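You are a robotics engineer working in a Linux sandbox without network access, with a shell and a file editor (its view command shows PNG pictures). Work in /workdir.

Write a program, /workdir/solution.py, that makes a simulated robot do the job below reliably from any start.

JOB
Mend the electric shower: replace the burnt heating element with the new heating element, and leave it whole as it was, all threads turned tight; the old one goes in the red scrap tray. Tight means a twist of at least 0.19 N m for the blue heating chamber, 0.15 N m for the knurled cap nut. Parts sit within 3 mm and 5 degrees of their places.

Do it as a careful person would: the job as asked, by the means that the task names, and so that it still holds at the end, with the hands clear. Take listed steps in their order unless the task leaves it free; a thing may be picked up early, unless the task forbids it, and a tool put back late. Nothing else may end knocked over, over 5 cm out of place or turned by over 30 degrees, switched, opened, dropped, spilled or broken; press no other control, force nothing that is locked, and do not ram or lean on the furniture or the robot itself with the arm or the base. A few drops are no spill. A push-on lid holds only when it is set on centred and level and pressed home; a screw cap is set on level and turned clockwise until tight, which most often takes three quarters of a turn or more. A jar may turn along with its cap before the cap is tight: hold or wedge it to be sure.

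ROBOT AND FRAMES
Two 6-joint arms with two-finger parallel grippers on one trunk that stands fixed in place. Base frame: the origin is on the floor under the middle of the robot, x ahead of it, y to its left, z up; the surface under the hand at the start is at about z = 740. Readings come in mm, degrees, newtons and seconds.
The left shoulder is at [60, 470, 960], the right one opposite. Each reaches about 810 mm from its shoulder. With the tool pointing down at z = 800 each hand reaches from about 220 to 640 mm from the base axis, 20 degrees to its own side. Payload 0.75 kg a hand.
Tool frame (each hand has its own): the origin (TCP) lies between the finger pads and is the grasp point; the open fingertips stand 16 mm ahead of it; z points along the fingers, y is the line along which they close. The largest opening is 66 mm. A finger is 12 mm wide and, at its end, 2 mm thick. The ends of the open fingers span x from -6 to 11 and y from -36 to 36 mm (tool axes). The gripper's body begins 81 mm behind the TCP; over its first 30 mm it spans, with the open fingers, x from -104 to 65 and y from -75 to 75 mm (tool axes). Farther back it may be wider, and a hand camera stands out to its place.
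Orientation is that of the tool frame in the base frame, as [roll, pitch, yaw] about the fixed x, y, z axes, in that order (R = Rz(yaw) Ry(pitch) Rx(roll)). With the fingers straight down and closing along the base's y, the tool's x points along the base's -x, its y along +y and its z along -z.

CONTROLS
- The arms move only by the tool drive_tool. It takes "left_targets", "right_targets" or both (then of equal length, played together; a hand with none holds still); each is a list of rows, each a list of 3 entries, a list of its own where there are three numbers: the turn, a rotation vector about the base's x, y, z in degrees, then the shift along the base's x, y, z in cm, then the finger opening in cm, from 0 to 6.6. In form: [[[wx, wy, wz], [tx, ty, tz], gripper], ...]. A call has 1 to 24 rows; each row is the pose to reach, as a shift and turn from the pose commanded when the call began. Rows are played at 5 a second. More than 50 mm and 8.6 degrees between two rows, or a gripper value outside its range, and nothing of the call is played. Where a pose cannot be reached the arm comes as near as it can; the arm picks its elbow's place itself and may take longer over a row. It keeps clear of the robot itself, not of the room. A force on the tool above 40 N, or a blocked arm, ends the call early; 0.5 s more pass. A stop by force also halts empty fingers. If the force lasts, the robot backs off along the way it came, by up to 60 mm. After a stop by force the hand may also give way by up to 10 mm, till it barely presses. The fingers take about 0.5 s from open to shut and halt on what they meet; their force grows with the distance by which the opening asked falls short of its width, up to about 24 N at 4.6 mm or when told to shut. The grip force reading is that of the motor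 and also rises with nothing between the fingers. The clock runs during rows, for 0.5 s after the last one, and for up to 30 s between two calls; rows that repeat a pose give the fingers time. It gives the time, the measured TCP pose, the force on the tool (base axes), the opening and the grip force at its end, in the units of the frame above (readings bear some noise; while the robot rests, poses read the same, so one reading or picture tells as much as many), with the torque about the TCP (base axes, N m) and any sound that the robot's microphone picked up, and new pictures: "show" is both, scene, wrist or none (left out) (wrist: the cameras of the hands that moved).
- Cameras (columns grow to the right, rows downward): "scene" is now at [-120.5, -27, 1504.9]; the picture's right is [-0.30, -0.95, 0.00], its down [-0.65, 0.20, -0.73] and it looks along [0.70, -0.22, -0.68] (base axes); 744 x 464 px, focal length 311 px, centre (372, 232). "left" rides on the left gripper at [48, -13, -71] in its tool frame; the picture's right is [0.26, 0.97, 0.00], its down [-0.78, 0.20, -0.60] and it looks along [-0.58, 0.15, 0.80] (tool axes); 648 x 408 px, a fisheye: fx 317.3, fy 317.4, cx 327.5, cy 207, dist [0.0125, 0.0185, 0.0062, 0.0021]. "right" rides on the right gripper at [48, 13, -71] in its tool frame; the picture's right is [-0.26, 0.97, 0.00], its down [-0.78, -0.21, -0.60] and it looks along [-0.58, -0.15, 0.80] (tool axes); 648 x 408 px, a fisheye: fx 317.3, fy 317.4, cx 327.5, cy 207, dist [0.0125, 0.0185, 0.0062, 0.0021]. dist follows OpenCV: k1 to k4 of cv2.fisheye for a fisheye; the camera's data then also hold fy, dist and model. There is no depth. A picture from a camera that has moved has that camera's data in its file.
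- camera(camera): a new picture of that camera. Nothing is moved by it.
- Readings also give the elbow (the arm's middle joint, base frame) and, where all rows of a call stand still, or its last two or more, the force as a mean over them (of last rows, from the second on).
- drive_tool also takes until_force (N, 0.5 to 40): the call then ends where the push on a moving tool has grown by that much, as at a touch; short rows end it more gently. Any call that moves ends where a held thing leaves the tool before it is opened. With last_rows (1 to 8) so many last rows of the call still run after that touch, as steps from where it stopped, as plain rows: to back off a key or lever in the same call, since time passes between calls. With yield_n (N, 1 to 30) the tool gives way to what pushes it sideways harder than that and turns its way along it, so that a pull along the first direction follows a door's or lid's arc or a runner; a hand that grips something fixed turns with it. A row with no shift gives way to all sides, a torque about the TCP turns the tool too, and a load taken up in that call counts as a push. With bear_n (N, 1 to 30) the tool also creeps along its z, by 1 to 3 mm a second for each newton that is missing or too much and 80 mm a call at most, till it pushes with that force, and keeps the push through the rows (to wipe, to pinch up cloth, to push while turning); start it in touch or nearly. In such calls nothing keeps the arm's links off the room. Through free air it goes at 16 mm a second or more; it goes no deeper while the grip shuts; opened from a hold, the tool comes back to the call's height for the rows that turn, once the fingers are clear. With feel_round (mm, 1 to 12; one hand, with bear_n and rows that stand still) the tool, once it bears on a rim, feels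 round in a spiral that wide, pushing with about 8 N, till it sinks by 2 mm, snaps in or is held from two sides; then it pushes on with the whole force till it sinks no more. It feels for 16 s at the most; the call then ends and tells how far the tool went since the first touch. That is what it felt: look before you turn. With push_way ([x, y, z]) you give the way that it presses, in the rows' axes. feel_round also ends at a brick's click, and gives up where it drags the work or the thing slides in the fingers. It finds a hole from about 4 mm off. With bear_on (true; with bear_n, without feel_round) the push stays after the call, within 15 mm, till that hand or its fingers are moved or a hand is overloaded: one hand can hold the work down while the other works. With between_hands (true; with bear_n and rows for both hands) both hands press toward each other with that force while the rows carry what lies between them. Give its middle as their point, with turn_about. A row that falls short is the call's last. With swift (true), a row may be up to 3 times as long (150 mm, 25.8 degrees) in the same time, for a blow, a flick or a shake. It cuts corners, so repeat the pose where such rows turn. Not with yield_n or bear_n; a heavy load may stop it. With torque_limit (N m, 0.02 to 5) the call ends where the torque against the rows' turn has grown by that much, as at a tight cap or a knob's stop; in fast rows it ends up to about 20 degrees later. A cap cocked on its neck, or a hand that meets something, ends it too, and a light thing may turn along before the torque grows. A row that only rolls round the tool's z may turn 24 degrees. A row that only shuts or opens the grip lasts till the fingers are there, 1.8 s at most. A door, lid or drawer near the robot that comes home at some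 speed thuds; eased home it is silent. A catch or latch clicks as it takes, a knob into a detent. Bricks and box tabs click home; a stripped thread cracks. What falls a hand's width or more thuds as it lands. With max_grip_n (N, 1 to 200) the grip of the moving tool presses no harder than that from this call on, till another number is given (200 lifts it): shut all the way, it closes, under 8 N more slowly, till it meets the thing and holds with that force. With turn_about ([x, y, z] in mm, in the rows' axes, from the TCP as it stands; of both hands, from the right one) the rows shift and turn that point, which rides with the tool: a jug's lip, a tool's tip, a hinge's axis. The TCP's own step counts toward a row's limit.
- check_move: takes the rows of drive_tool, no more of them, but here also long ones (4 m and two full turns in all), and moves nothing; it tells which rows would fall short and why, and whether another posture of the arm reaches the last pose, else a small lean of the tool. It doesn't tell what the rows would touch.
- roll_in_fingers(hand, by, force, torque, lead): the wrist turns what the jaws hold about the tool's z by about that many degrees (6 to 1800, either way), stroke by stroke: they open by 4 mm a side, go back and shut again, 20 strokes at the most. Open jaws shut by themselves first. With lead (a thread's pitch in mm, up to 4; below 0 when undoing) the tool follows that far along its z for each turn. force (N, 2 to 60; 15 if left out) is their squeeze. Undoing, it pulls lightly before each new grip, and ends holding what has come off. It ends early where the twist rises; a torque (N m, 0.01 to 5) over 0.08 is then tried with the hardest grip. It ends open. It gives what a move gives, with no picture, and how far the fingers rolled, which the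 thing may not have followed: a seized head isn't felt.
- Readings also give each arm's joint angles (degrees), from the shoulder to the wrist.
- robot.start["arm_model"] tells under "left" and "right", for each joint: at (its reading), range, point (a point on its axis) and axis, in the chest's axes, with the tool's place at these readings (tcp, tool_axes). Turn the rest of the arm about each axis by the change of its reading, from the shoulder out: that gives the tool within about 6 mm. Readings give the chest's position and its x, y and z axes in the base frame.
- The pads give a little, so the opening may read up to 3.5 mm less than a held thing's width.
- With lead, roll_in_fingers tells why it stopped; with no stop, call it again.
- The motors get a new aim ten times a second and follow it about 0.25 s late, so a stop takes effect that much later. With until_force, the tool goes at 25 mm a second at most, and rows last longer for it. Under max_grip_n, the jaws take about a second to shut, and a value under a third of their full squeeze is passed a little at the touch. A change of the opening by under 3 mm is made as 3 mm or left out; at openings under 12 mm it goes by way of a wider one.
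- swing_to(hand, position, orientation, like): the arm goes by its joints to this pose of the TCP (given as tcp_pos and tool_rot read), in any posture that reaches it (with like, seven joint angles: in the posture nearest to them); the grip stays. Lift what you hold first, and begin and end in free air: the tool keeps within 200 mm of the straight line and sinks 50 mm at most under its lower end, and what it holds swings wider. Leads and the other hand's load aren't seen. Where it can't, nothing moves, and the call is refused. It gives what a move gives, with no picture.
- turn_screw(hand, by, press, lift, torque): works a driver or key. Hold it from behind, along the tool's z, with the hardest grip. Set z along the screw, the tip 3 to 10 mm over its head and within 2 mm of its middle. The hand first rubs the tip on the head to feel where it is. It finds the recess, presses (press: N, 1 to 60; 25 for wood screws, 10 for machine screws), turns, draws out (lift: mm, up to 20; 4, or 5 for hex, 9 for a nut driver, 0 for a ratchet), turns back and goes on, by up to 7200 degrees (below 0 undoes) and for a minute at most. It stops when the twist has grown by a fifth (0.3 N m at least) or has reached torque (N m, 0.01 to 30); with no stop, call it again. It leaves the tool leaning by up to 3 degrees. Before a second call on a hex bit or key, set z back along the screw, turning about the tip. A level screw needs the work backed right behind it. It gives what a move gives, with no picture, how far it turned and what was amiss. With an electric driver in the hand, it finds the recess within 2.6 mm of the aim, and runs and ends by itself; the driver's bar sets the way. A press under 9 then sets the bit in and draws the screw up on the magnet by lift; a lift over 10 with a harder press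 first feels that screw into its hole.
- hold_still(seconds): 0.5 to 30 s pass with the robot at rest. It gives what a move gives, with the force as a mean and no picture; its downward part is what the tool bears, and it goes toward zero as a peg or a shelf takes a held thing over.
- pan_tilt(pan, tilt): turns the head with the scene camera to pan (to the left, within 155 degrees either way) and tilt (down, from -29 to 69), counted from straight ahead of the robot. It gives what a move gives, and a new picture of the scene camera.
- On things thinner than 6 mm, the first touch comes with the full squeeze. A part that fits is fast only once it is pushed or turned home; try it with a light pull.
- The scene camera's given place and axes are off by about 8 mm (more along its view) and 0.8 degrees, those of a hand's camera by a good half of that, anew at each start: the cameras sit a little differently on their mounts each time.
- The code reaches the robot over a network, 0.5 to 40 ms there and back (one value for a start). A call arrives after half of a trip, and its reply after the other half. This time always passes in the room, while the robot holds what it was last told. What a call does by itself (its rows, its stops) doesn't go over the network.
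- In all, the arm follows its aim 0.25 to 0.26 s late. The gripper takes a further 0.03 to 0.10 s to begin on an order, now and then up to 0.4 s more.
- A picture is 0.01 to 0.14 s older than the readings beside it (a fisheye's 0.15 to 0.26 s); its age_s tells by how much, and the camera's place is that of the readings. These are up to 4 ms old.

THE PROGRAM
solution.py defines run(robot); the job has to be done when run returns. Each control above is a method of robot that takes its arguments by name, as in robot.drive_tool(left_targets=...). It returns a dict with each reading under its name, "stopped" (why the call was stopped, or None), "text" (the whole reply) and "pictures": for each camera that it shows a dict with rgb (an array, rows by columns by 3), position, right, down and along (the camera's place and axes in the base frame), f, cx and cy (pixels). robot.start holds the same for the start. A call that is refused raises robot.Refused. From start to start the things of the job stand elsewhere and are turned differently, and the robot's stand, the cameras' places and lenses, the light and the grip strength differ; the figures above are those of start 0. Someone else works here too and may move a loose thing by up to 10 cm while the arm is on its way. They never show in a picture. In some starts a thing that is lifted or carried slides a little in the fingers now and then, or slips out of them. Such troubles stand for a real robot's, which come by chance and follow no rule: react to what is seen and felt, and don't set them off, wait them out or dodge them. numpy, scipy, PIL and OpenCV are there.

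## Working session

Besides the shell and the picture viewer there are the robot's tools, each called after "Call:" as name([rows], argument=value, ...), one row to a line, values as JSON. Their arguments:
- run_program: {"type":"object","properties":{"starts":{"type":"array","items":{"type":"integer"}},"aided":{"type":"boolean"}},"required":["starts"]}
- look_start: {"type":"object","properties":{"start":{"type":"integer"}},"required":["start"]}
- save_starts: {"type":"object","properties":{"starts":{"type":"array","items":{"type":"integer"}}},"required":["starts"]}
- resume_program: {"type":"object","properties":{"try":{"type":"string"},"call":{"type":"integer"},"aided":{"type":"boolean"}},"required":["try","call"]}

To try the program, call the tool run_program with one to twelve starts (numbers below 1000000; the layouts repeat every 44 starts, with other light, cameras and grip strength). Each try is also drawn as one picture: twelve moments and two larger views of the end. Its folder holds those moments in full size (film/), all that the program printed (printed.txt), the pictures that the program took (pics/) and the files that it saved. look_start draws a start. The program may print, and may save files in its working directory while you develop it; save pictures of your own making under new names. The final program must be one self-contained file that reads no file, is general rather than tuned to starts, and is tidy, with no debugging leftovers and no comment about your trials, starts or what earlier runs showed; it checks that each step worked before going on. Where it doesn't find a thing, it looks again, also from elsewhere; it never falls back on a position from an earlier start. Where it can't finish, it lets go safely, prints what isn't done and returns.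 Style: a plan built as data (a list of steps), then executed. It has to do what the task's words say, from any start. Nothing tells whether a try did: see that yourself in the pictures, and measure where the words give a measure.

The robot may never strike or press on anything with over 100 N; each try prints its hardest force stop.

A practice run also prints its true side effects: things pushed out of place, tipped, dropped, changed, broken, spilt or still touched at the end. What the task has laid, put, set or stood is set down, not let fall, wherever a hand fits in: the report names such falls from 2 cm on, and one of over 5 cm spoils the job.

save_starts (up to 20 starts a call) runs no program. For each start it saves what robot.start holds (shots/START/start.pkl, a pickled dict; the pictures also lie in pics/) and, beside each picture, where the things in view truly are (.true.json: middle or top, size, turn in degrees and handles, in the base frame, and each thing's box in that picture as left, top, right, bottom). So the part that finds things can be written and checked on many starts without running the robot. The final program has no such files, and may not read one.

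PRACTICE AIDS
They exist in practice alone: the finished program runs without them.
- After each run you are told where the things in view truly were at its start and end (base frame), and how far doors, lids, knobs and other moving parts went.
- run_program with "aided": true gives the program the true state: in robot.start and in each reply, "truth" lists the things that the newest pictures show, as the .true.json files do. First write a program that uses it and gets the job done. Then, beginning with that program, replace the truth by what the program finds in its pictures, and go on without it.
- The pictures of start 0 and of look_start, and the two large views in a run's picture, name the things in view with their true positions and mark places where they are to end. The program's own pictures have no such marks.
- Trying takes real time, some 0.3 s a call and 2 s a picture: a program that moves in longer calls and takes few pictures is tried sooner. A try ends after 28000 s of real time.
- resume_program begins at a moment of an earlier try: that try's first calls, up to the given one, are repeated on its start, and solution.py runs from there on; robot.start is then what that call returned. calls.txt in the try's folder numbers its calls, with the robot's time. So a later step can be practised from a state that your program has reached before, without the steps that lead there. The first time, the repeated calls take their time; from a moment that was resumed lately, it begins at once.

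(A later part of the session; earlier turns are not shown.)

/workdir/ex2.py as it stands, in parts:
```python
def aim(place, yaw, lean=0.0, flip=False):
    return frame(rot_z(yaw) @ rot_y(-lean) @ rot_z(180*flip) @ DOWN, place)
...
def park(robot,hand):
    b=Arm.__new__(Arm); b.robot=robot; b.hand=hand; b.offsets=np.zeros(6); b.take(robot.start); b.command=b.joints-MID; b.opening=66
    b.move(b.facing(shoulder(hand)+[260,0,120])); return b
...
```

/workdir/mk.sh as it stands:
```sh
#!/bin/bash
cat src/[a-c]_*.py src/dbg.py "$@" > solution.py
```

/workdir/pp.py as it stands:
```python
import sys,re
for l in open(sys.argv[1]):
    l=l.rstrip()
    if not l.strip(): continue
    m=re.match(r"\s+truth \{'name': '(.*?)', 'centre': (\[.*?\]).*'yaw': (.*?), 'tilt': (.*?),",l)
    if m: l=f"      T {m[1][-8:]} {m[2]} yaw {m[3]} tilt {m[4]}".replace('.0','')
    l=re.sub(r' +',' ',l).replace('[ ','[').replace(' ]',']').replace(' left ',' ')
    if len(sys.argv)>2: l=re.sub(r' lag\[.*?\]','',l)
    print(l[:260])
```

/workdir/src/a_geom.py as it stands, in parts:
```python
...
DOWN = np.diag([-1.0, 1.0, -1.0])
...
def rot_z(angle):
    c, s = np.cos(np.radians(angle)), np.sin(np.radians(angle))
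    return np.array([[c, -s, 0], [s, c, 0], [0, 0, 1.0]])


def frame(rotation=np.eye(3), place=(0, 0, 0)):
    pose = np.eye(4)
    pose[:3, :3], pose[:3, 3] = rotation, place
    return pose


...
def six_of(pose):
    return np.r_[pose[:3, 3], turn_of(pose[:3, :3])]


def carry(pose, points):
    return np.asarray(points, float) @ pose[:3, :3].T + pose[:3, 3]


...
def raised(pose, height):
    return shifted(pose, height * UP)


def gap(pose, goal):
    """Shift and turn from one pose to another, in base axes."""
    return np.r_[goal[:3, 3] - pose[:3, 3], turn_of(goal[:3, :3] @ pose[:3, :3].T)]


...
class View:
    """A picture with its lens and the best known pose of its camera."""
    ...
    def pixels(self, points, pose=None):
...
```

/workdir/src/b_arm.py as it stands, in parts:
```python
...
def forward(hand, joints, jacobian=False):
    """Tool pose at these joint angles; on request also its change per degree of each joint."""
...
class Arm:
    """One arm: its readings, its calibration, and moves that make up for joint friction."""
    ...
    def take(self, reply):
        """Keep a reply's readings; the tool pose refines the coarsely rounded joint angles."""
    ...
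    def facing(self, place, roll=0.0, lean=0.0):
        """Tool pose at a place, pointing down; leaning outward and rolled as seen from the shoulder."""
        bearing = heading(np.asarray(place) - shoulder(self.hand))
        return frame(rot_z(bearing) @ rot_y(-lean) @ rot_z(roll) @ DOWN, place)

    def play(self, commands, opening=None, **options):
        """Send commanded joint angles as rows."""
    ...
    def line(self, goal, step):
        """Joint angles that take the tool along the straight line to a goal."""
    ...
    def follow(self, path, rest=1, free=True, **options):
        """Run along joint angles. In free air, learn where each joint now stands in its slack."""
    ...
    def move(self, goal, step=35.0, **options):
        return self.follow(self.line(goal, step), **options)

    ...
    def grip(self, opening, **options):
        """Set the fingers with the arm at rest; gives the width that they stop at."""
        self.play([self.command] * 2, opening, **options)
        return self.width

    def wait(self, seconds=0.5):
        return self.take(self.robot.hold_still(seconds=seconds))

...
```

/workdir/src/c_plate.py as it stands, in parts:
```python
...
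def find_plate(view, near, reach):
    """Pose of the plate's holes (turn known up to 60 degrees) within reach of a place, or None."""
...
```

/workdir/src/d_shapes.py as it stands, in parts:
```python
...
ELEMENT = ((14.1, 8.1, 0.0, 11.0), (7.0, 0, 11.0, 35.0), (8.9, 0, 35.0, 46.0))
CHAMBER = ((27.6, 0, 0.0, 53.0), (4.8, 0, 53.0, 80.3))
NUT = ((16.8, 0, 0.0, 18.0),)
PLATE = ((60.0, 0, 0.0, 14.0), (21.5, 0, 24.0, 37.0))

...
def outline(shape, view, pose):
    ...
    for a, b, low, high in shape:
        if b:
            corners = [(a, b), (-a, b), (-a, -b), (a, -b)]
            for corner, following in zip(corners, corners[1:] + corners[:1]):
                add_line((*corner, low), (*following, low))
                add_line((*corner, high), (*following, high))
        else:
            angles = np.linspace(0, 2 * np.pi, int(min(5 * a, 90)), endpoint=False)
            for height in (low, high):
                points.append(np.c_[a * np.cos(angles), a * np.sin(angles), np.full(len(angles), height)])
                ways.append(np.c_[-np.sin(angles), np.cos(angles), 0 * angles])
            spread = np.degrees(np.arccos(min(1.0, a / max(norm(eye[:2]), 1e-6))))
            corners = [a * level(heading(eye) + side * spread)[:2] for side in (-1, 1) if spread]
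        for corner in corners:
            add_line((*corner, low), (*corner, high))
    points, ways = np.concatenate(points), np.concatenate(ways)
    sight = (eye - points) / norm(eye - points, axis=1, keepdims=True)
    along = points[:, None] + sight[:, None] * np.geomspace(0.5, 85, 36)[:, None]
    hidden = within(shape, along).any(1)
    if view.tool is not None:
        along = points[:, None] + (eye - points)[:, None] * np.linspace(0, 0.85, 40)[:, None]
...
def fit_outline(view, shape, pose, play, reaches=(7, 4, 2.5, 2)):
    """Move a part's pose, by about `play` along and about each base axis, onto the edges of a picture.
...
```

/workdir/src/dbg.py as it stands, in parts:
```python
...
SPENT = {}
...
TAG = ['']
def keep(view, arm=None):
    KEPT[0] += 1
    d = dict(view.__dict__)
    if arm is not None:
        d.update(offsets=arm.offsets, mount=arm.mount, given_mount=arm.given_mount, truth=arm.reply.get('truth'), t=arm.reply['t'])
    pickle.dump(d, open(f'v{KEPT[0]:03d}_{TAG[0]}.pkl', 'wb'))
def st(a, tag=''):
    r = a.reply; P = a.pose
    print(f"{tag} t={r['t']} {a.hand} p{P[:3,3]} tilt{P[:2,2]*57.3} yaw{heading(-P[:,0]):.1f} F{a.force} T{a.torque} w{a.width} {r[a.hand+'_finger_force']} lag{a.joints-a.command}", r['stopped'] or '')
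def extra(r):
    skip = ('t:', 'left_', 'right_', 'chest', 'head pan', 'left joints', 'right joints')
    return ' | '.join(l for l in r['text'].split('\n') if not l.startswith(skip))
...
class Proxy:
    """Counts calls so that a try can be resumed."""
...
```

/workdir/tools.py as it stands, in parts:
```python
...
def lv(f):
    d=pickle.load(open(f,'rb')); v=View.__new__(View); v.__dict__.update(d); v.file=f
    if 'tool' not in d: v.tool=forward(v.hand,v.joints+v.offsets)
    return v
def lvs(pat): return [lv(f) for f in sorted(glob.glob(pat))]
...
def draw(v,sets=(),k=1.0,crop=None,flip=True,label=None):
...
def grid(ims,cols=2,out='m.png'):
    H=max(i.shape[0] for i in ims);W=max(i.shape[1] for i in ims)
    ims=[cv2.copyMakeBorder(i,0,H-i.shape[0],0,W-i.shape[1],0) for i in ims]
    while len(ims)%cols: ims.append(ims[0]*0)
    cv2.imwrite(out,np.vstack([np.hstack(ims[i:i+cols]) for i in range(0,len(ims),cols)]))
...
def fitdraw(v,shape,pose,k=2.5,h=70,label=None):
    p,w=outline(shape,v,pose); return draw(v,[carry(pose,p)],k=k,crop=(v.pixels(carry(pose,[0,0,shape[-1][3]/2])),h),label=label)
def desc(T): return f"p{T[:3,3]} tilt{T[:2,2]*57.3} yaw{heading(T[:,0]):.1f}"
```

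View /workdir/m.png

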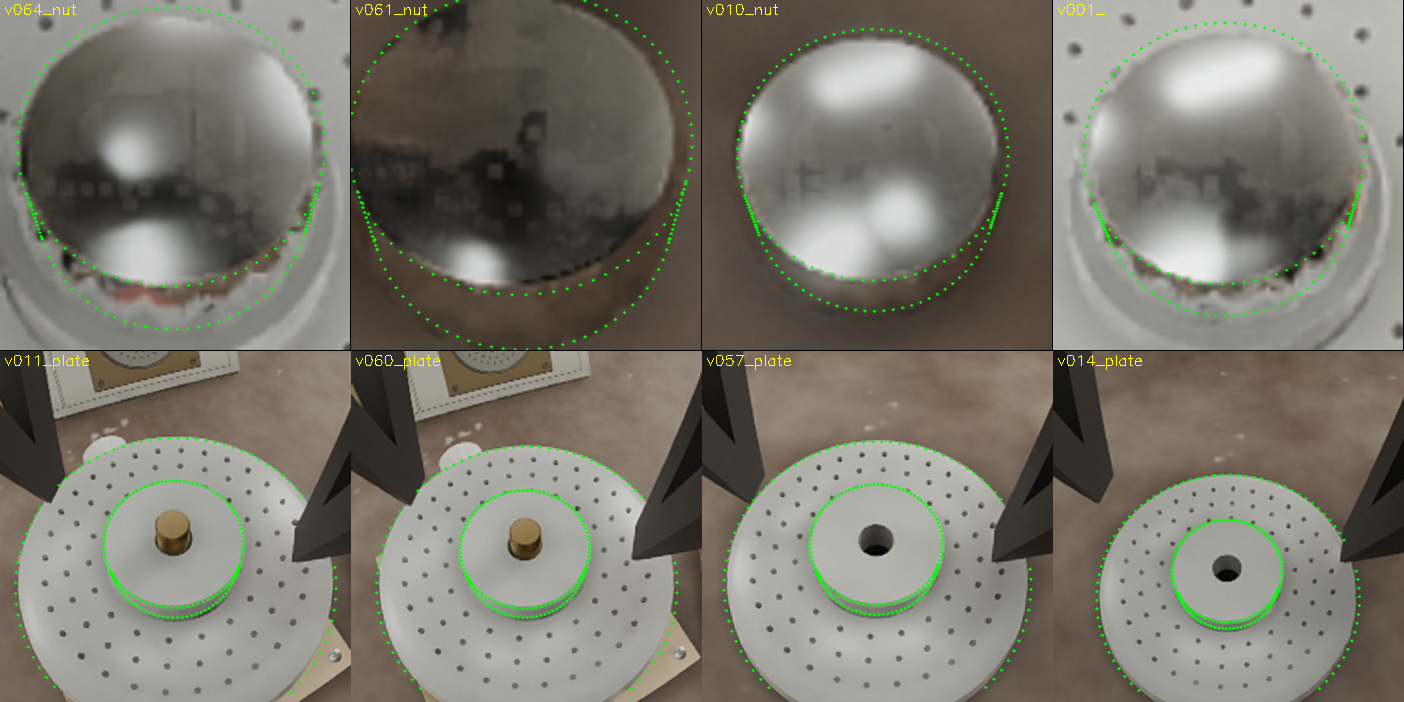

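```bash
cd /workdir && python3 - <<'E'
s=open('src/d_shapes.py').read()
s=s.replace("NUT = ((16.8, 0, 0.0, 18.0),)","NUT = ((16.1, 0, 17.0, 17.0),)")
s=s.replace("for height in (low, high):","for height in {low, high}:").replace("for side in (-1, 1) if spread]","for side in (-1, 1) if spread and high > low]")
s=s.replace("PLATE = ((60.0, 0, 0.0, 14.0), (21.5, 0, 24.0, 37.0))","PLATE = ((57.5, 0, 17.8, 17.8), (21.8, 0, 25.0, 37.0))")
open('src/d_shapes.py','w').write(s)
E
cat > t1.py <<'E'
from tools import *
c=np.r_[421.8,146.75,0]
ims=[]
def inhand(f,shape,depth,yaw=0,play=(2.5,1,2,1,3,4)):
    v=lv(glob.glob(f)[0]); W=v.pose; tool=v.tool
    v.tool=np.eye(4); v.pose=v.mount
    H=frame(DOWN@rot_z(yaw),[0,0,depth])
    H,q=fit_outline(v,shape,H,play); 
    print(f[-12:], 'in hand',H[:3,3],'tilt',H[:2,2]*57.3,f'q{q:.2f} | world',desc(tool@H), 'off',(tool@H)[:2,3]-c[:2]); ims.append(fitdraw(v,shape,H,k=2 if shape is ELEMENT else 1.25,h=75 if shape is ELEMENT else 120))
for n in range(47,52): inhand(f'runs/015_start4/v0{n}*',ELEMENT,43,90)
for n in (54,55): inhand(f'runs/015_start4/v0{n}*',CHAMBER,50)
for n in (22,23): inhand(f'runs/013_start4/v0{n}*',CHAMBER,48)
for n in (62,63): inhand(f'runs/015_start4/v0{n}*',NUT,19,play=(2.5,1,2,1,1,0))
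for n in ('08','09'): inhand(f'runs/012_start4/v0{n}*',NUT,19,play=(2.5,1,2,1,1,0))
for n in (58,59): inhand(f'runs/015_start4/v0{n}*',PLATE,42)
for n in (58,59):
    v=lv(glob.glob(f'runs/015_start4/v0{n}*')[0]); p=find_plate(v,carry(v.tool,[0,0,18]),10); print(None if p is None else six_of(inv(v.tool)@p))
for f in ('runs/013_start4/v026*','runs/013_start4/v027*','runs/014_start4/v031*','runs/015_start4/v052*'):
    v=lv(glob.glob(f)[0]); T,q=fit_outline(v,ELEMENT,frame(rot_z(90),c+[0,0,788]),[.3,.3,2,.5,.5,2]); print(f,desc(T),q)
grid(ims,5)
E
python3 t1.py
```

```text
start4/v047* in hand [-2.47 -0.09 43.26] tilt [ 0.9  -0.05] q0.78 | world p[368.66  -3.42 854.6 ] tilt[-0.56  0.57] yaw38.1 off [ -53.14 -150.17]
start4/v048* in hand [-2.48  0.02 43.4 ] tilt [ 0.69 -0.11] q0.70 | world p[425.39 146.88 800.93] tilt[-1.09 -0.17] yaw90.3 off [3.59 0.13]
start4/v049* in hand [ 1.91  0.43 42.79] tilt [-2.59 -0.1 ] q0.42 | world p[424.87 146.13 796.32] tilt[1.7 0.5] yaw89.0 off [ 3.07 -0.62]
start4/v050* in hand [ 0.56  0.14 43.04] tilt [-1.82 -0.07] q0.47 | world p[423.36 146.19 799.95] tilt[1.73 0.3 ] yaw89.6 off [ 1.56 -0.56]
start4/v051* in hand [-1.39  0.3  43.07] tilt [ 0.46 -0.33] q0.56 | world p[422.74 146.38 787.88] tilt[-0.1  -0.62] yaw88.8 off [ 0.94 -0.37]
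start4/v054* in hand [ 0.73 -0.27 49.99] tilt [ 0.54 -0.25] q0.77 | world p[318.19 350.96 854.64] tilt[ 0.34 -0.15] yaw125.5 off [-103.61  204.21]
start4/v055* in hand [ 0.28 -0.38 50.67] tilt [-0.67  0.48] q0.59 | world p[421.63 147.33 797.83] tilt[-0.54  0.21] yaw108.3 off [-0.17  0.58]
start4/v022* in hand [ 0.81  0.16 47.86] tilt [-0.7   0.01] q0.59 | world p[422.31 145.18 860.85] tilt[0.46 0.79] yaw108.3 off [ 0.51 -1.57]
start4/v023* in hand [ 1.46 -0.3  47.56] tilt [-1.28  0.44] q0.60 | world p[319.75 351.29 756.17] tilt[ 1.95 -0.7 ] yaw-25.2 off [-102.05  204.54]
start4/v062* in hand [-1.08  0.21 19.09] tilt [-0.09  0.09] q0.80 | world p[287.91 260.63 892.9 ] tilt[-0.41  0.28] yaw106.9 off [-133.89  113.88]
start4/v063* in hand [-1.15  0.15 19.1 ] tilt [-0.02  0.13] q0.85 | world p[420.67 148.35 871.42] tilt[ 0.36 -0.41] yaw108.3 off [-1.13  1.6 ]
start4/v008* in hand [ 0.42 -0.02 19.3 ] tilt [-0.15  0.1 ] q0.86 | world p[419.72 146.79 889.32] tilt[0.19 0.04] yaw108.3 off [-2.08  0.04]
start4/v009* in hand [ 0.51 -0.1  19.01] tilt [-0.08  0.07] q0.94 | world p[290.48 260.82 753.84] tilt[ 0.64 -0.38] yaw-43.0 off [-131.32  114.07]
start4/v058* in hand [-0.05 -0.46 41.76] tilt [ 1.11 -0.55] q0.53 | world p[419.88 329.67 887.22] tilt[-1.55 -0.06] yaw-21.0 off [ -1.92 182.92]
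start4/v059* in hand [-0.12 -0.38 41.87] tilt [ 1.27 -0.37] q0.42 | world p[420.77 145.52 853.  ] tilt[-1.41  0.83] yaw-41.9 off [-1.03 -1.23]
[  -0.56   -0.21   17.55  -64.23 -167.93   -0.24]
[  -0.56   -0.21   17.56  -64.26 -167.93   -0.18]
runs/013_start4/v026* p[421.94 146.88 787.5 ] tilt[-0.13 -0.03] yaw90.3 0.8295964125560538
runs/013_start4/v027* p[421.91 146.79 787.13] tilt[-0.16 -0.1 ] yaw90.2 0.8
runs/014_start4/v031* p[422.1  146.68 787.91] tilt[-0.25 -0.2 ] yaw90.4 0.7835497835497836
runs/015_start4/v052* p[421.98 147.06 789.07] tilt[-0.22 -0.14] yaw88.5 0.7955555555555556
```

View /workdir/m.png

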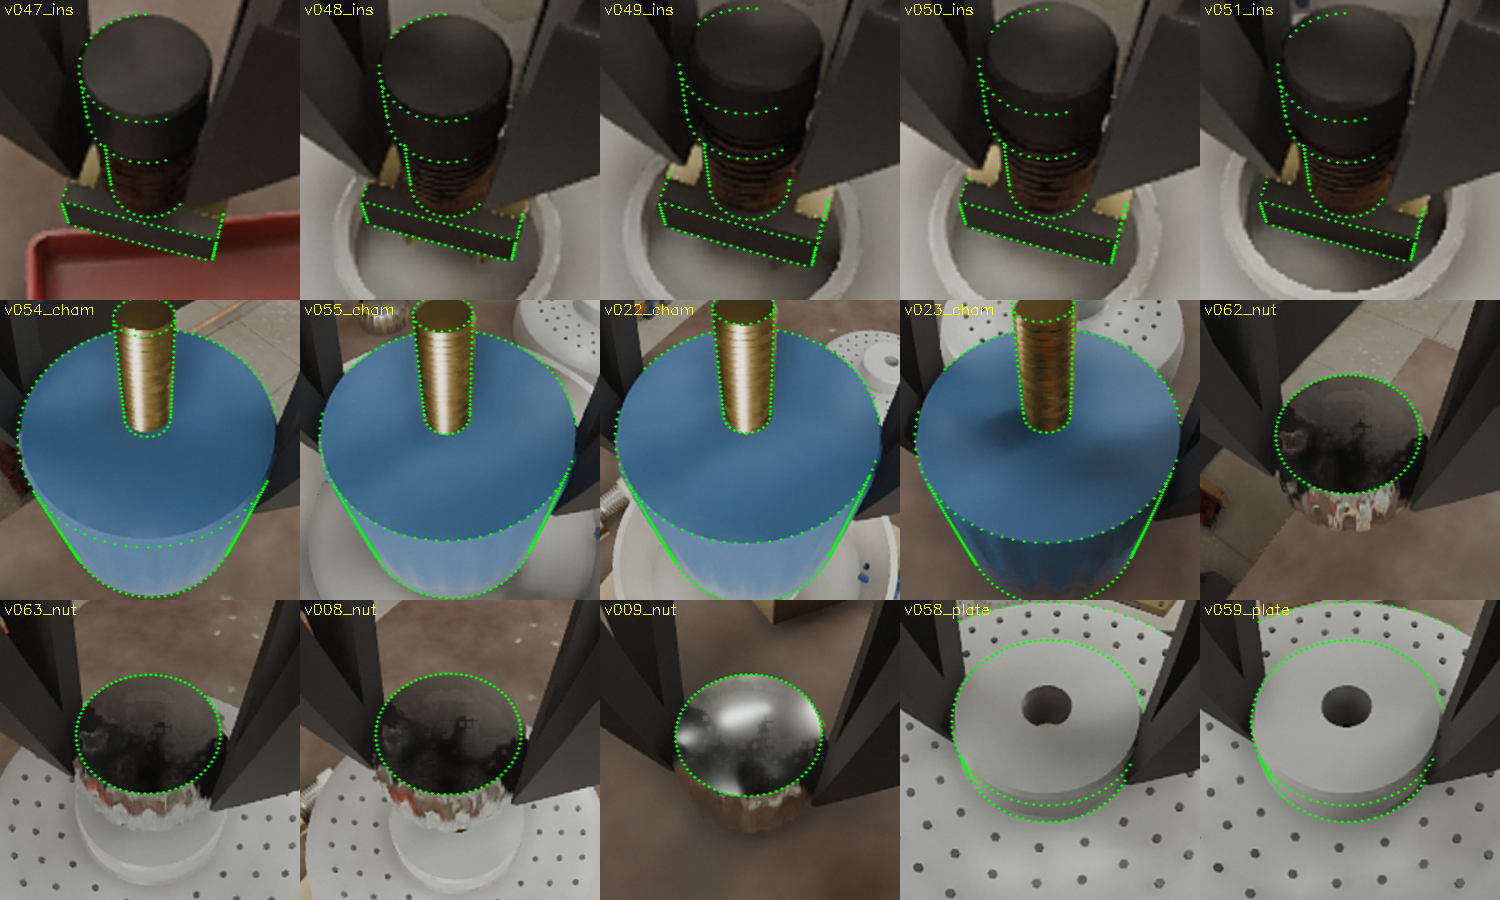

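```bash
cd /workdir && cat > e12.py <<'E'
def scene(robot,a):
    v=View(robot.camera(camera='scene')['pictures']['scene']); v.hand=a.hand; v.joints=a.joints; v.tool=a.pose; v.width=a.width; keep(v,a)
def run(robot):
    robot=Proxy(robot); print(time.time())
    a=Arm(robot,'left'); b=park(robot,'right'); st(b,'parked'); print(b.reply['text'][:1500])
    TAG[0]='grip'
    a.move(aim([260,60,1120],0)); a.take(robot.pan_tilt(pan=5,tilt=40)); print(extra(a.reply), a.reply['t'])
    for y,l in ((0,0),(-90,0),(-170,0),(-90,50)):
        a.move(aim([260,40,1120],y,l)); a.wait(); scene(robot,a)
    G=a.facing([330,330,900],-150); a.move(G); st(a,'start')
    for step,n in ((60,5),(45,7)):
      for sg in (1,-1):
        try:
            c=a.command.copy(); a.play([c+np.r_[0,0,0,0,0,sg*300*(i+1)/n] for i in range(n)],swift=True); st(a,f'swift {n}')
        except robot.Refused as e: print('refused',e)
    c=a.command.copy()
    for sg in (1,-1):
        c=a.command.copy(); a.play([c+np.r_[0,0,0,0,0,sg*300*(i+1)/13] for i in range(13)]); st(a,f'plain')
    a.grip(0); G=a.facing([330,330,775],0); a.move(raised(G,60)); a.move(G); st(a,'low')
    c=a.command.copy(); r=a.follow(a.line(raised(a.pose,-30),2.5),free=False,until_force=5); st(a,'touch'); print(extra(r))
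    a.command=a.joints.copy(); a.play([a.command]); st(a,'still')
    for i in range(3):
        a.follow(a.line(raised(a.pose,8),8),free=False); st(a,'up')
    a.move(raised(a.pose,10)); st(a,'up free'); a.move(raised(a.pose,-15)); a.move(raised(G,-12)); st(a,'low')
    for i in range(12):
        a.play([a.command+np.r_[0,0.3,0,0,-0.3,0]]); st(a,'J2+'); 
        if a.force[2]>24: break
    for i in range(3):
        a.play([a.command+np.r_[0,0,0.3,0,0,0]]); st(a,'J3+')
    a.move(raised(a.pose,150)); a.grip(66)
    def chk(G):
        p=a.line(G,400); s=gap(forward('left',a.command),forward('left',p[-1])); r=robot.check_move(left_targets=[[s[3:].tolist(),(s[:3]/10).tolist(),6.6]]); print(G[:3,3],r['text'][:200])
    for x in (300,270,250,230,210,190):
        for yaw in (0,-90): 
            try: chk(aim([x,250,760],yaw))
            except Exception as e: print(x,yaw,e)
    print(SPENT, time.time())
E
./mk.sh ex.py ex2.py e12.py
```

```text
(no output)
```

Call:
run_program(starts=[1,13], aided=true)

```text
start 1: the program ran to its end; ended at 59 s after 57 calls; force stops 0; side effects: none; picture: runs/016_start1/film.png
truly, at the start (base frame, mm): grey spray plate middle [425.0, 45.0, 840.0], turned -90.0 degrees; new heating element middle [270.0, 22.0, 749.0], turned -171.0 degrees; knurled cap nut middle [425.0, 45.0, 868.0], turned -90.0 degrees; scrap top [354.0, -153.0, 744.0], turned -36.0 degrees; red scrap tray middle [354.0, -153.0, 752.0], turned -36.0 degrees; notched timber block middle [310.0, -400.0, 765.0], turned -86.0 degrees
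truly, at the end (base frame, mm): grey spray plate middle [425.0, 45.0, 840.0], turned -90.0 degrees; new heating element middle [270.0, 22.0, 749.0], turned -171.0 degrees; knurled cap nut middle [425.0, 45.0, 868.0], turned -90.0 degrees; scrap top [354.0, -153.0, 744.0], turned -36.0 degrees; notched timber block middle [310.0, -400.0, 765.0], turned -86.0 degrees; punched steel stud middle [465.0, -440.0, 757.0], turned -3.0 degrees; yellow conduit middle [394.0, -635.0, 762.0], turned -90.0 degrees; head track middle [310.0, -660.0, 755.0], turned -92.0 degrees; red grommet middle [480.0, -360.0, 749.0], turned -90.0 degrees
.4 lag[-0.05 -0.49  0.19 -0.14  0.99  0.17] 
J2+ t=53.4 left p[329.47 331.59 756.48] tilt[0.03 0.04] yaw-27.3 F[-7.2  6.5 27.2] T[ 0.19  0.3  -0.05] w0.0 17.5 lag[-0.06 -0.79  0.19 -0.15  1.26  0.17] 
J3+ t=54.2 left p[329.48 331.67 756.44] tilt[0.06 0.02] yaw-27.3 F[-6.4  6.2 31.3] T[ 0.2   0.39 -0.01] w0.0 18.0 lag[-0.07 -0.8  -0.07 -0.15  1.2   0.17] 
J3+ t=54.9 left p[329.37 331.66 756.42] tilt[ 0.04 -0.18] yaw-27.3 F[-4.5  2.8 28.9] T[ 0.15  0.28 -0.01] w0.0 17.4 lag[-0.18 -0.83 -0.3   0.26  1.08 -0.33] 
J3+ t=55.6 left p[329.2  331.75 756.44] tilt[ 0.4  -0.36] yaw-27.3 F[-2.5  1.4 29.4] T[ 0.15  0.27 -0.07] w0.0 17.4 lag[-0.18 -1.   -0.25  0.26  0.5  -0.33] 
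[300. 250. 760.] every row is in reach
[300. 250. 760.] every row is in reach
[270. 250. 760.] every row is in reach
[270. 250. 760.] every row is in reach
[250. 250. 760.] every row is in reach
[250. 250. 760.] left hand would fall short: row 1 (row 1: the arm would meet the robot's body; short by 6.0 mm and 2.0 degrees; no clear posture reaches the last pose from here; it does with the tool turned by [0.0, 
[230. 250. 760.] left hand would fall short: row 1 (row 1: the arm would meet the robot's body; short by 11.0 mm and 1.0 degrees; no clear posture reaches the last pose from here; it does with the tool turned by [-11.
[230. 250. 760.] left hand would fall short: row 1 (row 1: the arm would meet the robot's body; short by 20.0 mm and 6.0 degrees; no clear posture reaches the last pose from here; it does with the tool turned by [0.0,
[210. 250. 760.] left hand would fall short: row 1 (row 1: the arm would meet the robot's body; short by 17.0 mm and 2.0 degrees; no clear posture reaches the last pose from here; it does with the tool turned by [0.0,
[210. 250. 760.] left hand would fall short: row 1 (row 1: the arm would meet the robot's body; short by 53.0 mm and 16.0 degrees; no clear posture reaches the last pose from here)
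[190. 250. 760.] left hand would fall short: row 1 (row 1: the arm would meet the robot's body; short by 32.0 mm and 4.0 degrees; no clear posture reaches the last pose from here; it does with the tool turned by [-21.
[190. 250. 760.] left hand would fall short: row 1 (row 1: the arm would meet the robot's body; short by 75.0 mm and 21.0 degrees; no clear posture reaches the last pose from here)
{'drive_tool': [32, 73.16999999999999], 'pan_tilt': [1, 3.26], 'hold_still': [4, 4.199999999999999], 'camera': [4, 5.42], 'check_move': [12, 2.5199999999999996]} 1798307729.294054

start 13: the program ran to its end; ended at 64 s after 62 calls; force stops 0; side effects: none; picture: runs/016_start13/film.png
truly, at the start (base frame, mm): grey spray plate middle [375.0, -5.0, 840.0], turned -90.0 degrees; new heating element middle [262.0, 45.0, 749.0], turned -21.0 degrees; knurled cap nut middle [375.0, -5.0, 868.0], turned -90.0 degrees; scrap top [316.0, -173.0, 744.0], turned -156.0 degrees; red scrap tray middle [316.0, -173.0, 752.0], turned -156.0 degrees; red grommet middle [430.0, -410.0, 749.0], turned -90.0 degrees; notched timber block middle [260.0, -450.0, 765.0], turned -86.0 degrees; leaflet middle [604.0, -2.0, 873.0], turned -82.0 degrees
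truly, at the end (base frame, mm): grey spray plate middle [375.0, -5.0, 840.0], turned -90.0 degrees; new heating element middle [262.0, 45.0, 749.0], turned -21.0 degrees; knurled cap nut middle [375.0, -5.0, 868.0], turned -90.0 degrees; scrap top [316.0, -173.0, 744.0], turned -156.0 degrees; notched timber block middle [260.0, -450.0, 765.0], turned -86.0 degrees; punched steel stud middle [415.0, -490.0, 757.0], turned -3.0 degrees; red grommet middle [430.0, -410.0, 749.0], turned -90.0 degrees; yellow conduit middle [344.0, -685.0, 762.0], turned -90.0 degrees; head track middle [260.0, -710.0, 755.0], turned -92.0 degrees; leaflet middle [604.0, -2.0, 873.0], turned -82.0 degrees
.4] T[-0.06  0.04  0.02] w0.0 18.0 lag[-0.35  0.05  0.17 -0.23  0.58  0.2 ] 
J2+ t=57.9 left p[330.96 333.76 746.1 ] tilt[-0.    0.14] yaw-26.8 F[-4.7  5.6 18.3] T[-0.08  0.03 -0.01] w0.0 18.2 lag[-0.46 -0.12  0.23 -0.23  0.58  0.1 ] 
J3+ t=58.6 left p[330.97 333.97 745.76] tilt[0.03 0.17] yaw-26.9 F[-0.5  2.8 10.6] T[-0.03  0.06  0.06] w0.0 18.0 lag[-0.47 -0.06 -0.04 -0.32  0.48  0.12] 
J3+ t=59.4 left p[330.51 334.62 744.41] tilt[0.12 0.08] yaw-27.0 F[ 0.3  4.1 12.6] T[-0.07 -0.12  0.01] w0.0 18.4 lag[-0.56  0.09 -0.11 -0.24 -0.02 -0.2 ] 
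J3+ t=60.1 left p[329.33 335.08 743.23] tilt[0.02 0.03] yaw-26.9 F[4.  1.9 7.4] T[-0.01  0.03  0.02] w0.0 18.1 lag[-0.6   0.22 -0.2  -0.03 -0.3  -0.31] 
[300. 250. 760.] every row is in reach
[300. 250. 760.] every row is in reach
[270. 250. 760.] every row is in reach
[270. 250. 760.] every row is in reach
[250. 250. 760.] every row is in reach
[250. 250. 760.] left hand would fall short: row 1 (row 1: the arm would meet the robot's body; short by 6.0 mm and 2.0 degrees; no clear posture reaches the last pose from here; it does with the tool turned by [0.0, 
[230. 250. 760.] left hand would fall short: row 1 (row 1: the arm would meet the robot's body; short by 9.0 mm and 1.0 degrees; no clear posture reaches the last pose from here; it does with the tool turned by [-11.0
[230. 250. 760.] left hand would fall short: row 1 (row 1: the arm would meet the robot's body; short by 20.0 mm and 6.0 degrees; no clear posture reaches the last pose from here; it does with the tool turned by [0.0,
[210. 250. 760.] left hand would fall short: row 1 (row 1: the arm would meet the robot's body; short by 16.0 mm and 2.0 degrees; no clear posture reaches the last pose from here; it does with the tool turned by [0.0,
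[210. 250. 760.] left hand would fall short: row 1 (row 1: the arm would meet the robot's body; short by 53.0 mm and 16.0 degrees; no clear posture reaches the last pose from here)
[190. 250. 760.] left hand would fall short: row 1 (row 1: the arm would meet the robot's body; short by 30.0 mm and 4.0 degrees; no clear posture reaches the last pose from here; it does with the tool turned by [-21.
[190. 250. 760.] left hand would fall short: row 1 (row 1: the arm would meet the robot's body; short by 73.0 mm and 21.0 degrees; no clear posture reaches the last pose from here)
{'drive_tool': [37, 78.53000000000002], 'pan_tilt': [1, 3.3], 'hold_still': [4, 5.04], 'camera': [4, 5.58], 'check_move': [12, 2.76]} 1798307739.6058798
```

```bash
cd /workdir; python3 pp.py runs/016_start1/printed.txt; head -1 runs/016_start13/printed.txt; tail -1 runs/016_start13/printed.txt; cat > t1.py <<'E'
from tools import *
ims=[]
for v in lvs('runs/016_start1/v*.pkl')+lvs('runs/016_start13/v*.pkl')[:2]:
    v.rgb=np.uint8(255*(v.rgb/255.)**0.6)
    B=np.array([[x,y,z] for x in (-104,65) for y in (-75,75) for z in (-81,-111)]); L=np.concatenate([np.linspace(p,q,20) for p in B for q in B if (p!=q).sum()==1])
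    ims.append(draw(v,[carry(v.tool,L),carry(v.tool,[[0,0,0],[65,0,-81]])],k=2.4,crop=(v.pixels(carry(v.tool,[0,0,-80])),110)))
grid(ims,3)
E
python3 t1.py
```

```text
1798307639.9170983
parked t=3.1 right p[317.67 -471.81 1077.94] tilt[0.21 -0.43] yaw-0.2 F[-1. -0.2 -1.6] T[0.01 -0.05 -0.01] w65.9 0.0 lag[0.17 2. -0.05 0.22 -0.15 0.18]
t: 3.1
left_tcp_pos: [309.5, 172.3, 1066.7]
left_tool_rot: [179.2, -0.4, 179.9]
left_force: [0.6, -1.1, 0.3]
left_ft_torque: [0.01, 0.07, -0.04]
left_grip_width: 65.9
left_finger_force: 0.1
left_joint angles: [50.1, 6.3, 0.0, 80.9, -0.2, 93.7, 49.9]
left_elbow: [119.0, 399.1, 1252.1]
right_tcp_pos: [317.6, -471.9, 1077.9]
right_tool_rot: [-179.6, 0.3, 179.8]
right_force: [-1.0, -0.2, -1.6]
right_ft_torque: [0.01, -0.05, -0.01]
right_grip_width: 65.9
right_finger_force: 0.0
right_joint angles: [0.0, -19.3, 0.0, 106.5, -0.4, 92.6, 0.1]
right_elbow: [17.1, -470.1, 1263.0]
right joints allow a turn about the tool's z of: [170.0, -170.0]
chest position: [-0.1, -0.1, 960.0]
chest axes: [[1.0, 0.0, 0.0], [0.0, 1.0, 0.0], [0.0, 0.0, 1.0]]
head pan, tilt: [-10.6, 51.7]
 6.0
start t=25.5 p[327.32 328.19 897.41] tilt[0.47 0.41] yaw-177.3 F[-1.4 0.3 0.6] T[-0.03 0.01 0.] w65.9 0.1 lag[0.17 0.3 -0.05 0.22 0.3 0.18]
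refused row 1 steps farther than a row can; nothing moved
refused row 1 steps farther than a row can; nothing moved
refused row 1 steps farther than a row can; nothing moved
refused row 1 steps farther than a row can; nothing moved
plain t=28.6 p[326.67 328.67 894.51] tilt[0.4 0.72] yaw122.2 F[0.5 0.1 1.1] T[-0.03 0.06 -0.02] w65.9 0.1 lag[0.31 0.62 0.24 -0.08 -0.09 0.01]
plain t=31.8 p[326.32 329.36 894.28] tilt[0.14 0.67] yaw-176.8 F[-0.2 0.1 0.4] T[0. 0.02 0.03] w65.9 0.0 lag[0.11 0.66 0.24 0.13 0.07 0.68]
low t=38.9 p[330. 330.78 775.34] tilt[0.08 0.18] yaw-27.1 F[-0.1 -0.1 0.6] T[0.02 0.05 -0.01] w0.0 18.0 lag[0.17 0.3 -0.05 0.22 0.3 -0.22]
touch t=41.4 p[329.04 331.36 756.45] tilt[-0.25 0.39] yaw-27.2 F[-1.8 0. 6.5] T[-0.01 -0.05 0.] w0.0 17.8 lag[0.17 -1.8 0.72 0.17 2.78 -0.31] stopped in row 10 (left hand): the force on the tool changed by as much as was asked; the commanded pose now lies on t
stopped in row 10 (left hand): the force on the tool changed by as much as was asked; the commanded pose now lies on the row's line, as far along as the tool got
still t=42.1 p[329.05 331.29 756.45] tilt[-0.26 0.38] yaw-27.2 F[-0.4 -1. 1.2] T[-0.04 -0.02 0.] w0.0 17.5 lag[0. 0. -0. 0.03 -0. 0.03]
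up t=43.3 p[331.8 330.67 770.05] tilt[0.39 -0.1] yaw-27.3 F[1. 0.1 -2.] T[-0.06 -0.07 -0.01] w0.0 17.9 lag[-0.21 0.96 -0.02 0.3 0.12 -0.59]
up t=44.4 p[337.38 328.85 786.1] tilt[1.66 -0.5] yaw-27.0 F[-0.6 -0.3 -1.] T[0.02 0.05 0.01] w0.0 18.2 lag[-0.24 0.71 0.31 -0.11 0.21 0.01]
up t=45.5 p[341.66 325.89 801.96] tilt[2.72 -1.21] yaw-27.0 F[0.9 0.8 -2.1] T[-0.02 -0.06 -0.01] w0.0 17.8 lag[-0.21 0.78 0.33 0.18 0.18 -0.2]
up free t=46.4 p[346.38 323.84 821.04] tilt[3.71 -1.64] yaw-27.0 F[0.5 0.7 -1.6] T[-0.02 -0.03 0.] w0.0 17.7 lag[-0.12 2. 0.7 0.08 -0.15 -0.11]
low t=48.5 p[330.99 331.21 762.43] tilt[0.13 -0.01] yaw-27.2 F[0.8 0.6 0.8] T[0.04 0.04 -0.05] w0.0 17.5 lag[-0.12 0.3 -0.05 -0.15 0.3 0.18]
J2+ t=49.2 p[330.26 331.46 760.47] tilt[0.11 -0.] yaw-27.2 F[0.3 0.1 1.] T[0.04 0.07 -0.02] w0.0 18.4 lag[-0.1 0.3 0.1 -0.14 0.17 0.18]
J2+ t=49.9 p[330.17 331.54 758.79] tilt[0.1 0.01] yaw-27.2 F[-0.1 0. 1.6] T[0.07 0.05 -0.05] w0.0 18.3 lag[-0.11 0.31 0.11 -0.14 0.16 0.18]
J2+ t=50.6 p[329.47 331.33 757.31] tilt[-0.02 0.06] yaw-27.3 F[-0.2 -0.1 0.8] T[0.03 0.02 -0.03] w0.0 17.4 lag[-0.01 0.28 0.13 -0.15 0.3 0.18]
J2+ t=51.3 p[329.2 331.43 756.55] tilt[-0.06 0.08] yaw-27.3 F[-0.1 1.7 4.9] T[0.03 0.09 0.01] w0.0 17.7 lag[-0.01 0.11 0.15 -0.14 0.49 0.18]
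J2+ t=52.0 p[329.29 331.51 756.44] tilt[-0.02 0.07] yaw-27.3 F[-3.2 2.8 12.2] T[0.08 0.13 0.02] w0.0 17.3 lag[-0.02 -0.18 0.18 -0.15 0.72 0.18]
J2+ t=52.7 p[329.35 331.61 756.46] tilt[0. 0.05] yaw-27.3 F[-4.7 4.2 18.1] T[0.15 0.24 -0.01] w0.0 17.4 lag[-0.05 -0.49 0.19 -0.14 0.99 0.17]
J2+ t=53.4 p[329.47 331.59 756.48] tilt[0.03 0.04] yaw-27.3 F[-7.2 6.5 27.2] T[0.19 0.3 -0.05] w0.0 17.5 lag[-0.06 -0.79 0.19 -0.15 1.26 0.17]
J3+ t=54.2 p[329.48 331.67 756.44] tilt[0.06 0.02] yaw-27.3 F[-6.4 6.2 31.3] T[0.2 0.39 -0.01] w0.0 18.0 lag[-0.07 -0.8 -0.07 -0.15 1.2 0.17]
J3+ t=54.9 p[329.37 331.66 756.42] tilt[0.04 -0.18] yaw-27.3 F[-4.5 2.8 28.9] T[0.15 0.28 -0.01] w0.0 17.4 lag[-0.18 -0.83 -0.3 0.26 1.08 -0.33]
J3+ t=55.6 p[329.2 331.75 756.44] tilt[0.4 -0.36] yaw-27.3 F[-2.5 1.4 29.4] T[0.15 0.27 -0.07] w0.0 17.4 lag[-0.18 -1. -0.25 0.26 0.5 -0.33]
[300. 250. 760.] every row is in reach
[300. 250. 760.] every row is in reach
[270. 250. 760.] every row is in reach
[270. 250. 760.] every row is in reach
[250. 250. 760.] every row is in reach
[250. 250. 760.] hand would fall short: row 1 (row 1: the arm would meet the robot's body; short by 6.0 mm and 2.0 degrees; no clear posture reaches the last pose from here; it does with the tool turned by [0.0,
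[230. 250. 760.] hand would fall short: row 1 (row 1: the arm would meet the robot's body; short by 11.0 mm and 1.0 degrees; no clear posture reaches the last pose from here; it does with the tool turned by [-11.
[230. 250. 760.] hand would fall short: row 1 (row 1: the arm would meet the robot's body; short by 20.0 mm and 6.0 degrees; no clear posture reaches the last pose from here; it does with the tool turned by [0.0,
[210. 250. 760.] hand would fall short: row 1 (row 1: the arm would meet the robot's body; short by 17.0 mm and 2.0 degrees; no clear posture reaches the last pose from here; it does with the tool turned by [0.0,
[210. 250. 760.] hand would fall short: row 1 (row 1: the arm would meet the robot's body; short by 53.0 mm and 16.0 degrees; no clear posture reaches the last pose from here)
[190. 250. 760.] hand would fall short: row 1 (row 1: the arm would meet the robot's body; short by 32.0 mm and 4.0 degrees; no clear posture reaches the last pose from here; it does with the tool turned by [-21.
[190. 250. 760.] hand would fall short: row 1 (row 1: the arm would meet the robot's body; short by 75.0 mm and 21.0 degrees; no clear posture reaches the last pose from here)
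{'drive_tool': [32, 73.16999999999999], 'pan_tilt': [1, 3.26], 'hold_still': [4, 4.199999999999999], 'camera': [4, 5.42], 'check_move': [12, 2.5199999999999996]} 1798307729.294054
1798307643.457798
{'drive_tool': [37, 78.53000000000002], 'pan_tilt': [1, 3.3], 'hold_still': [4, 5.04], 'camera': [4, 5.58], 'check_move': [12, 2.76]} 1798307739.6058798
```

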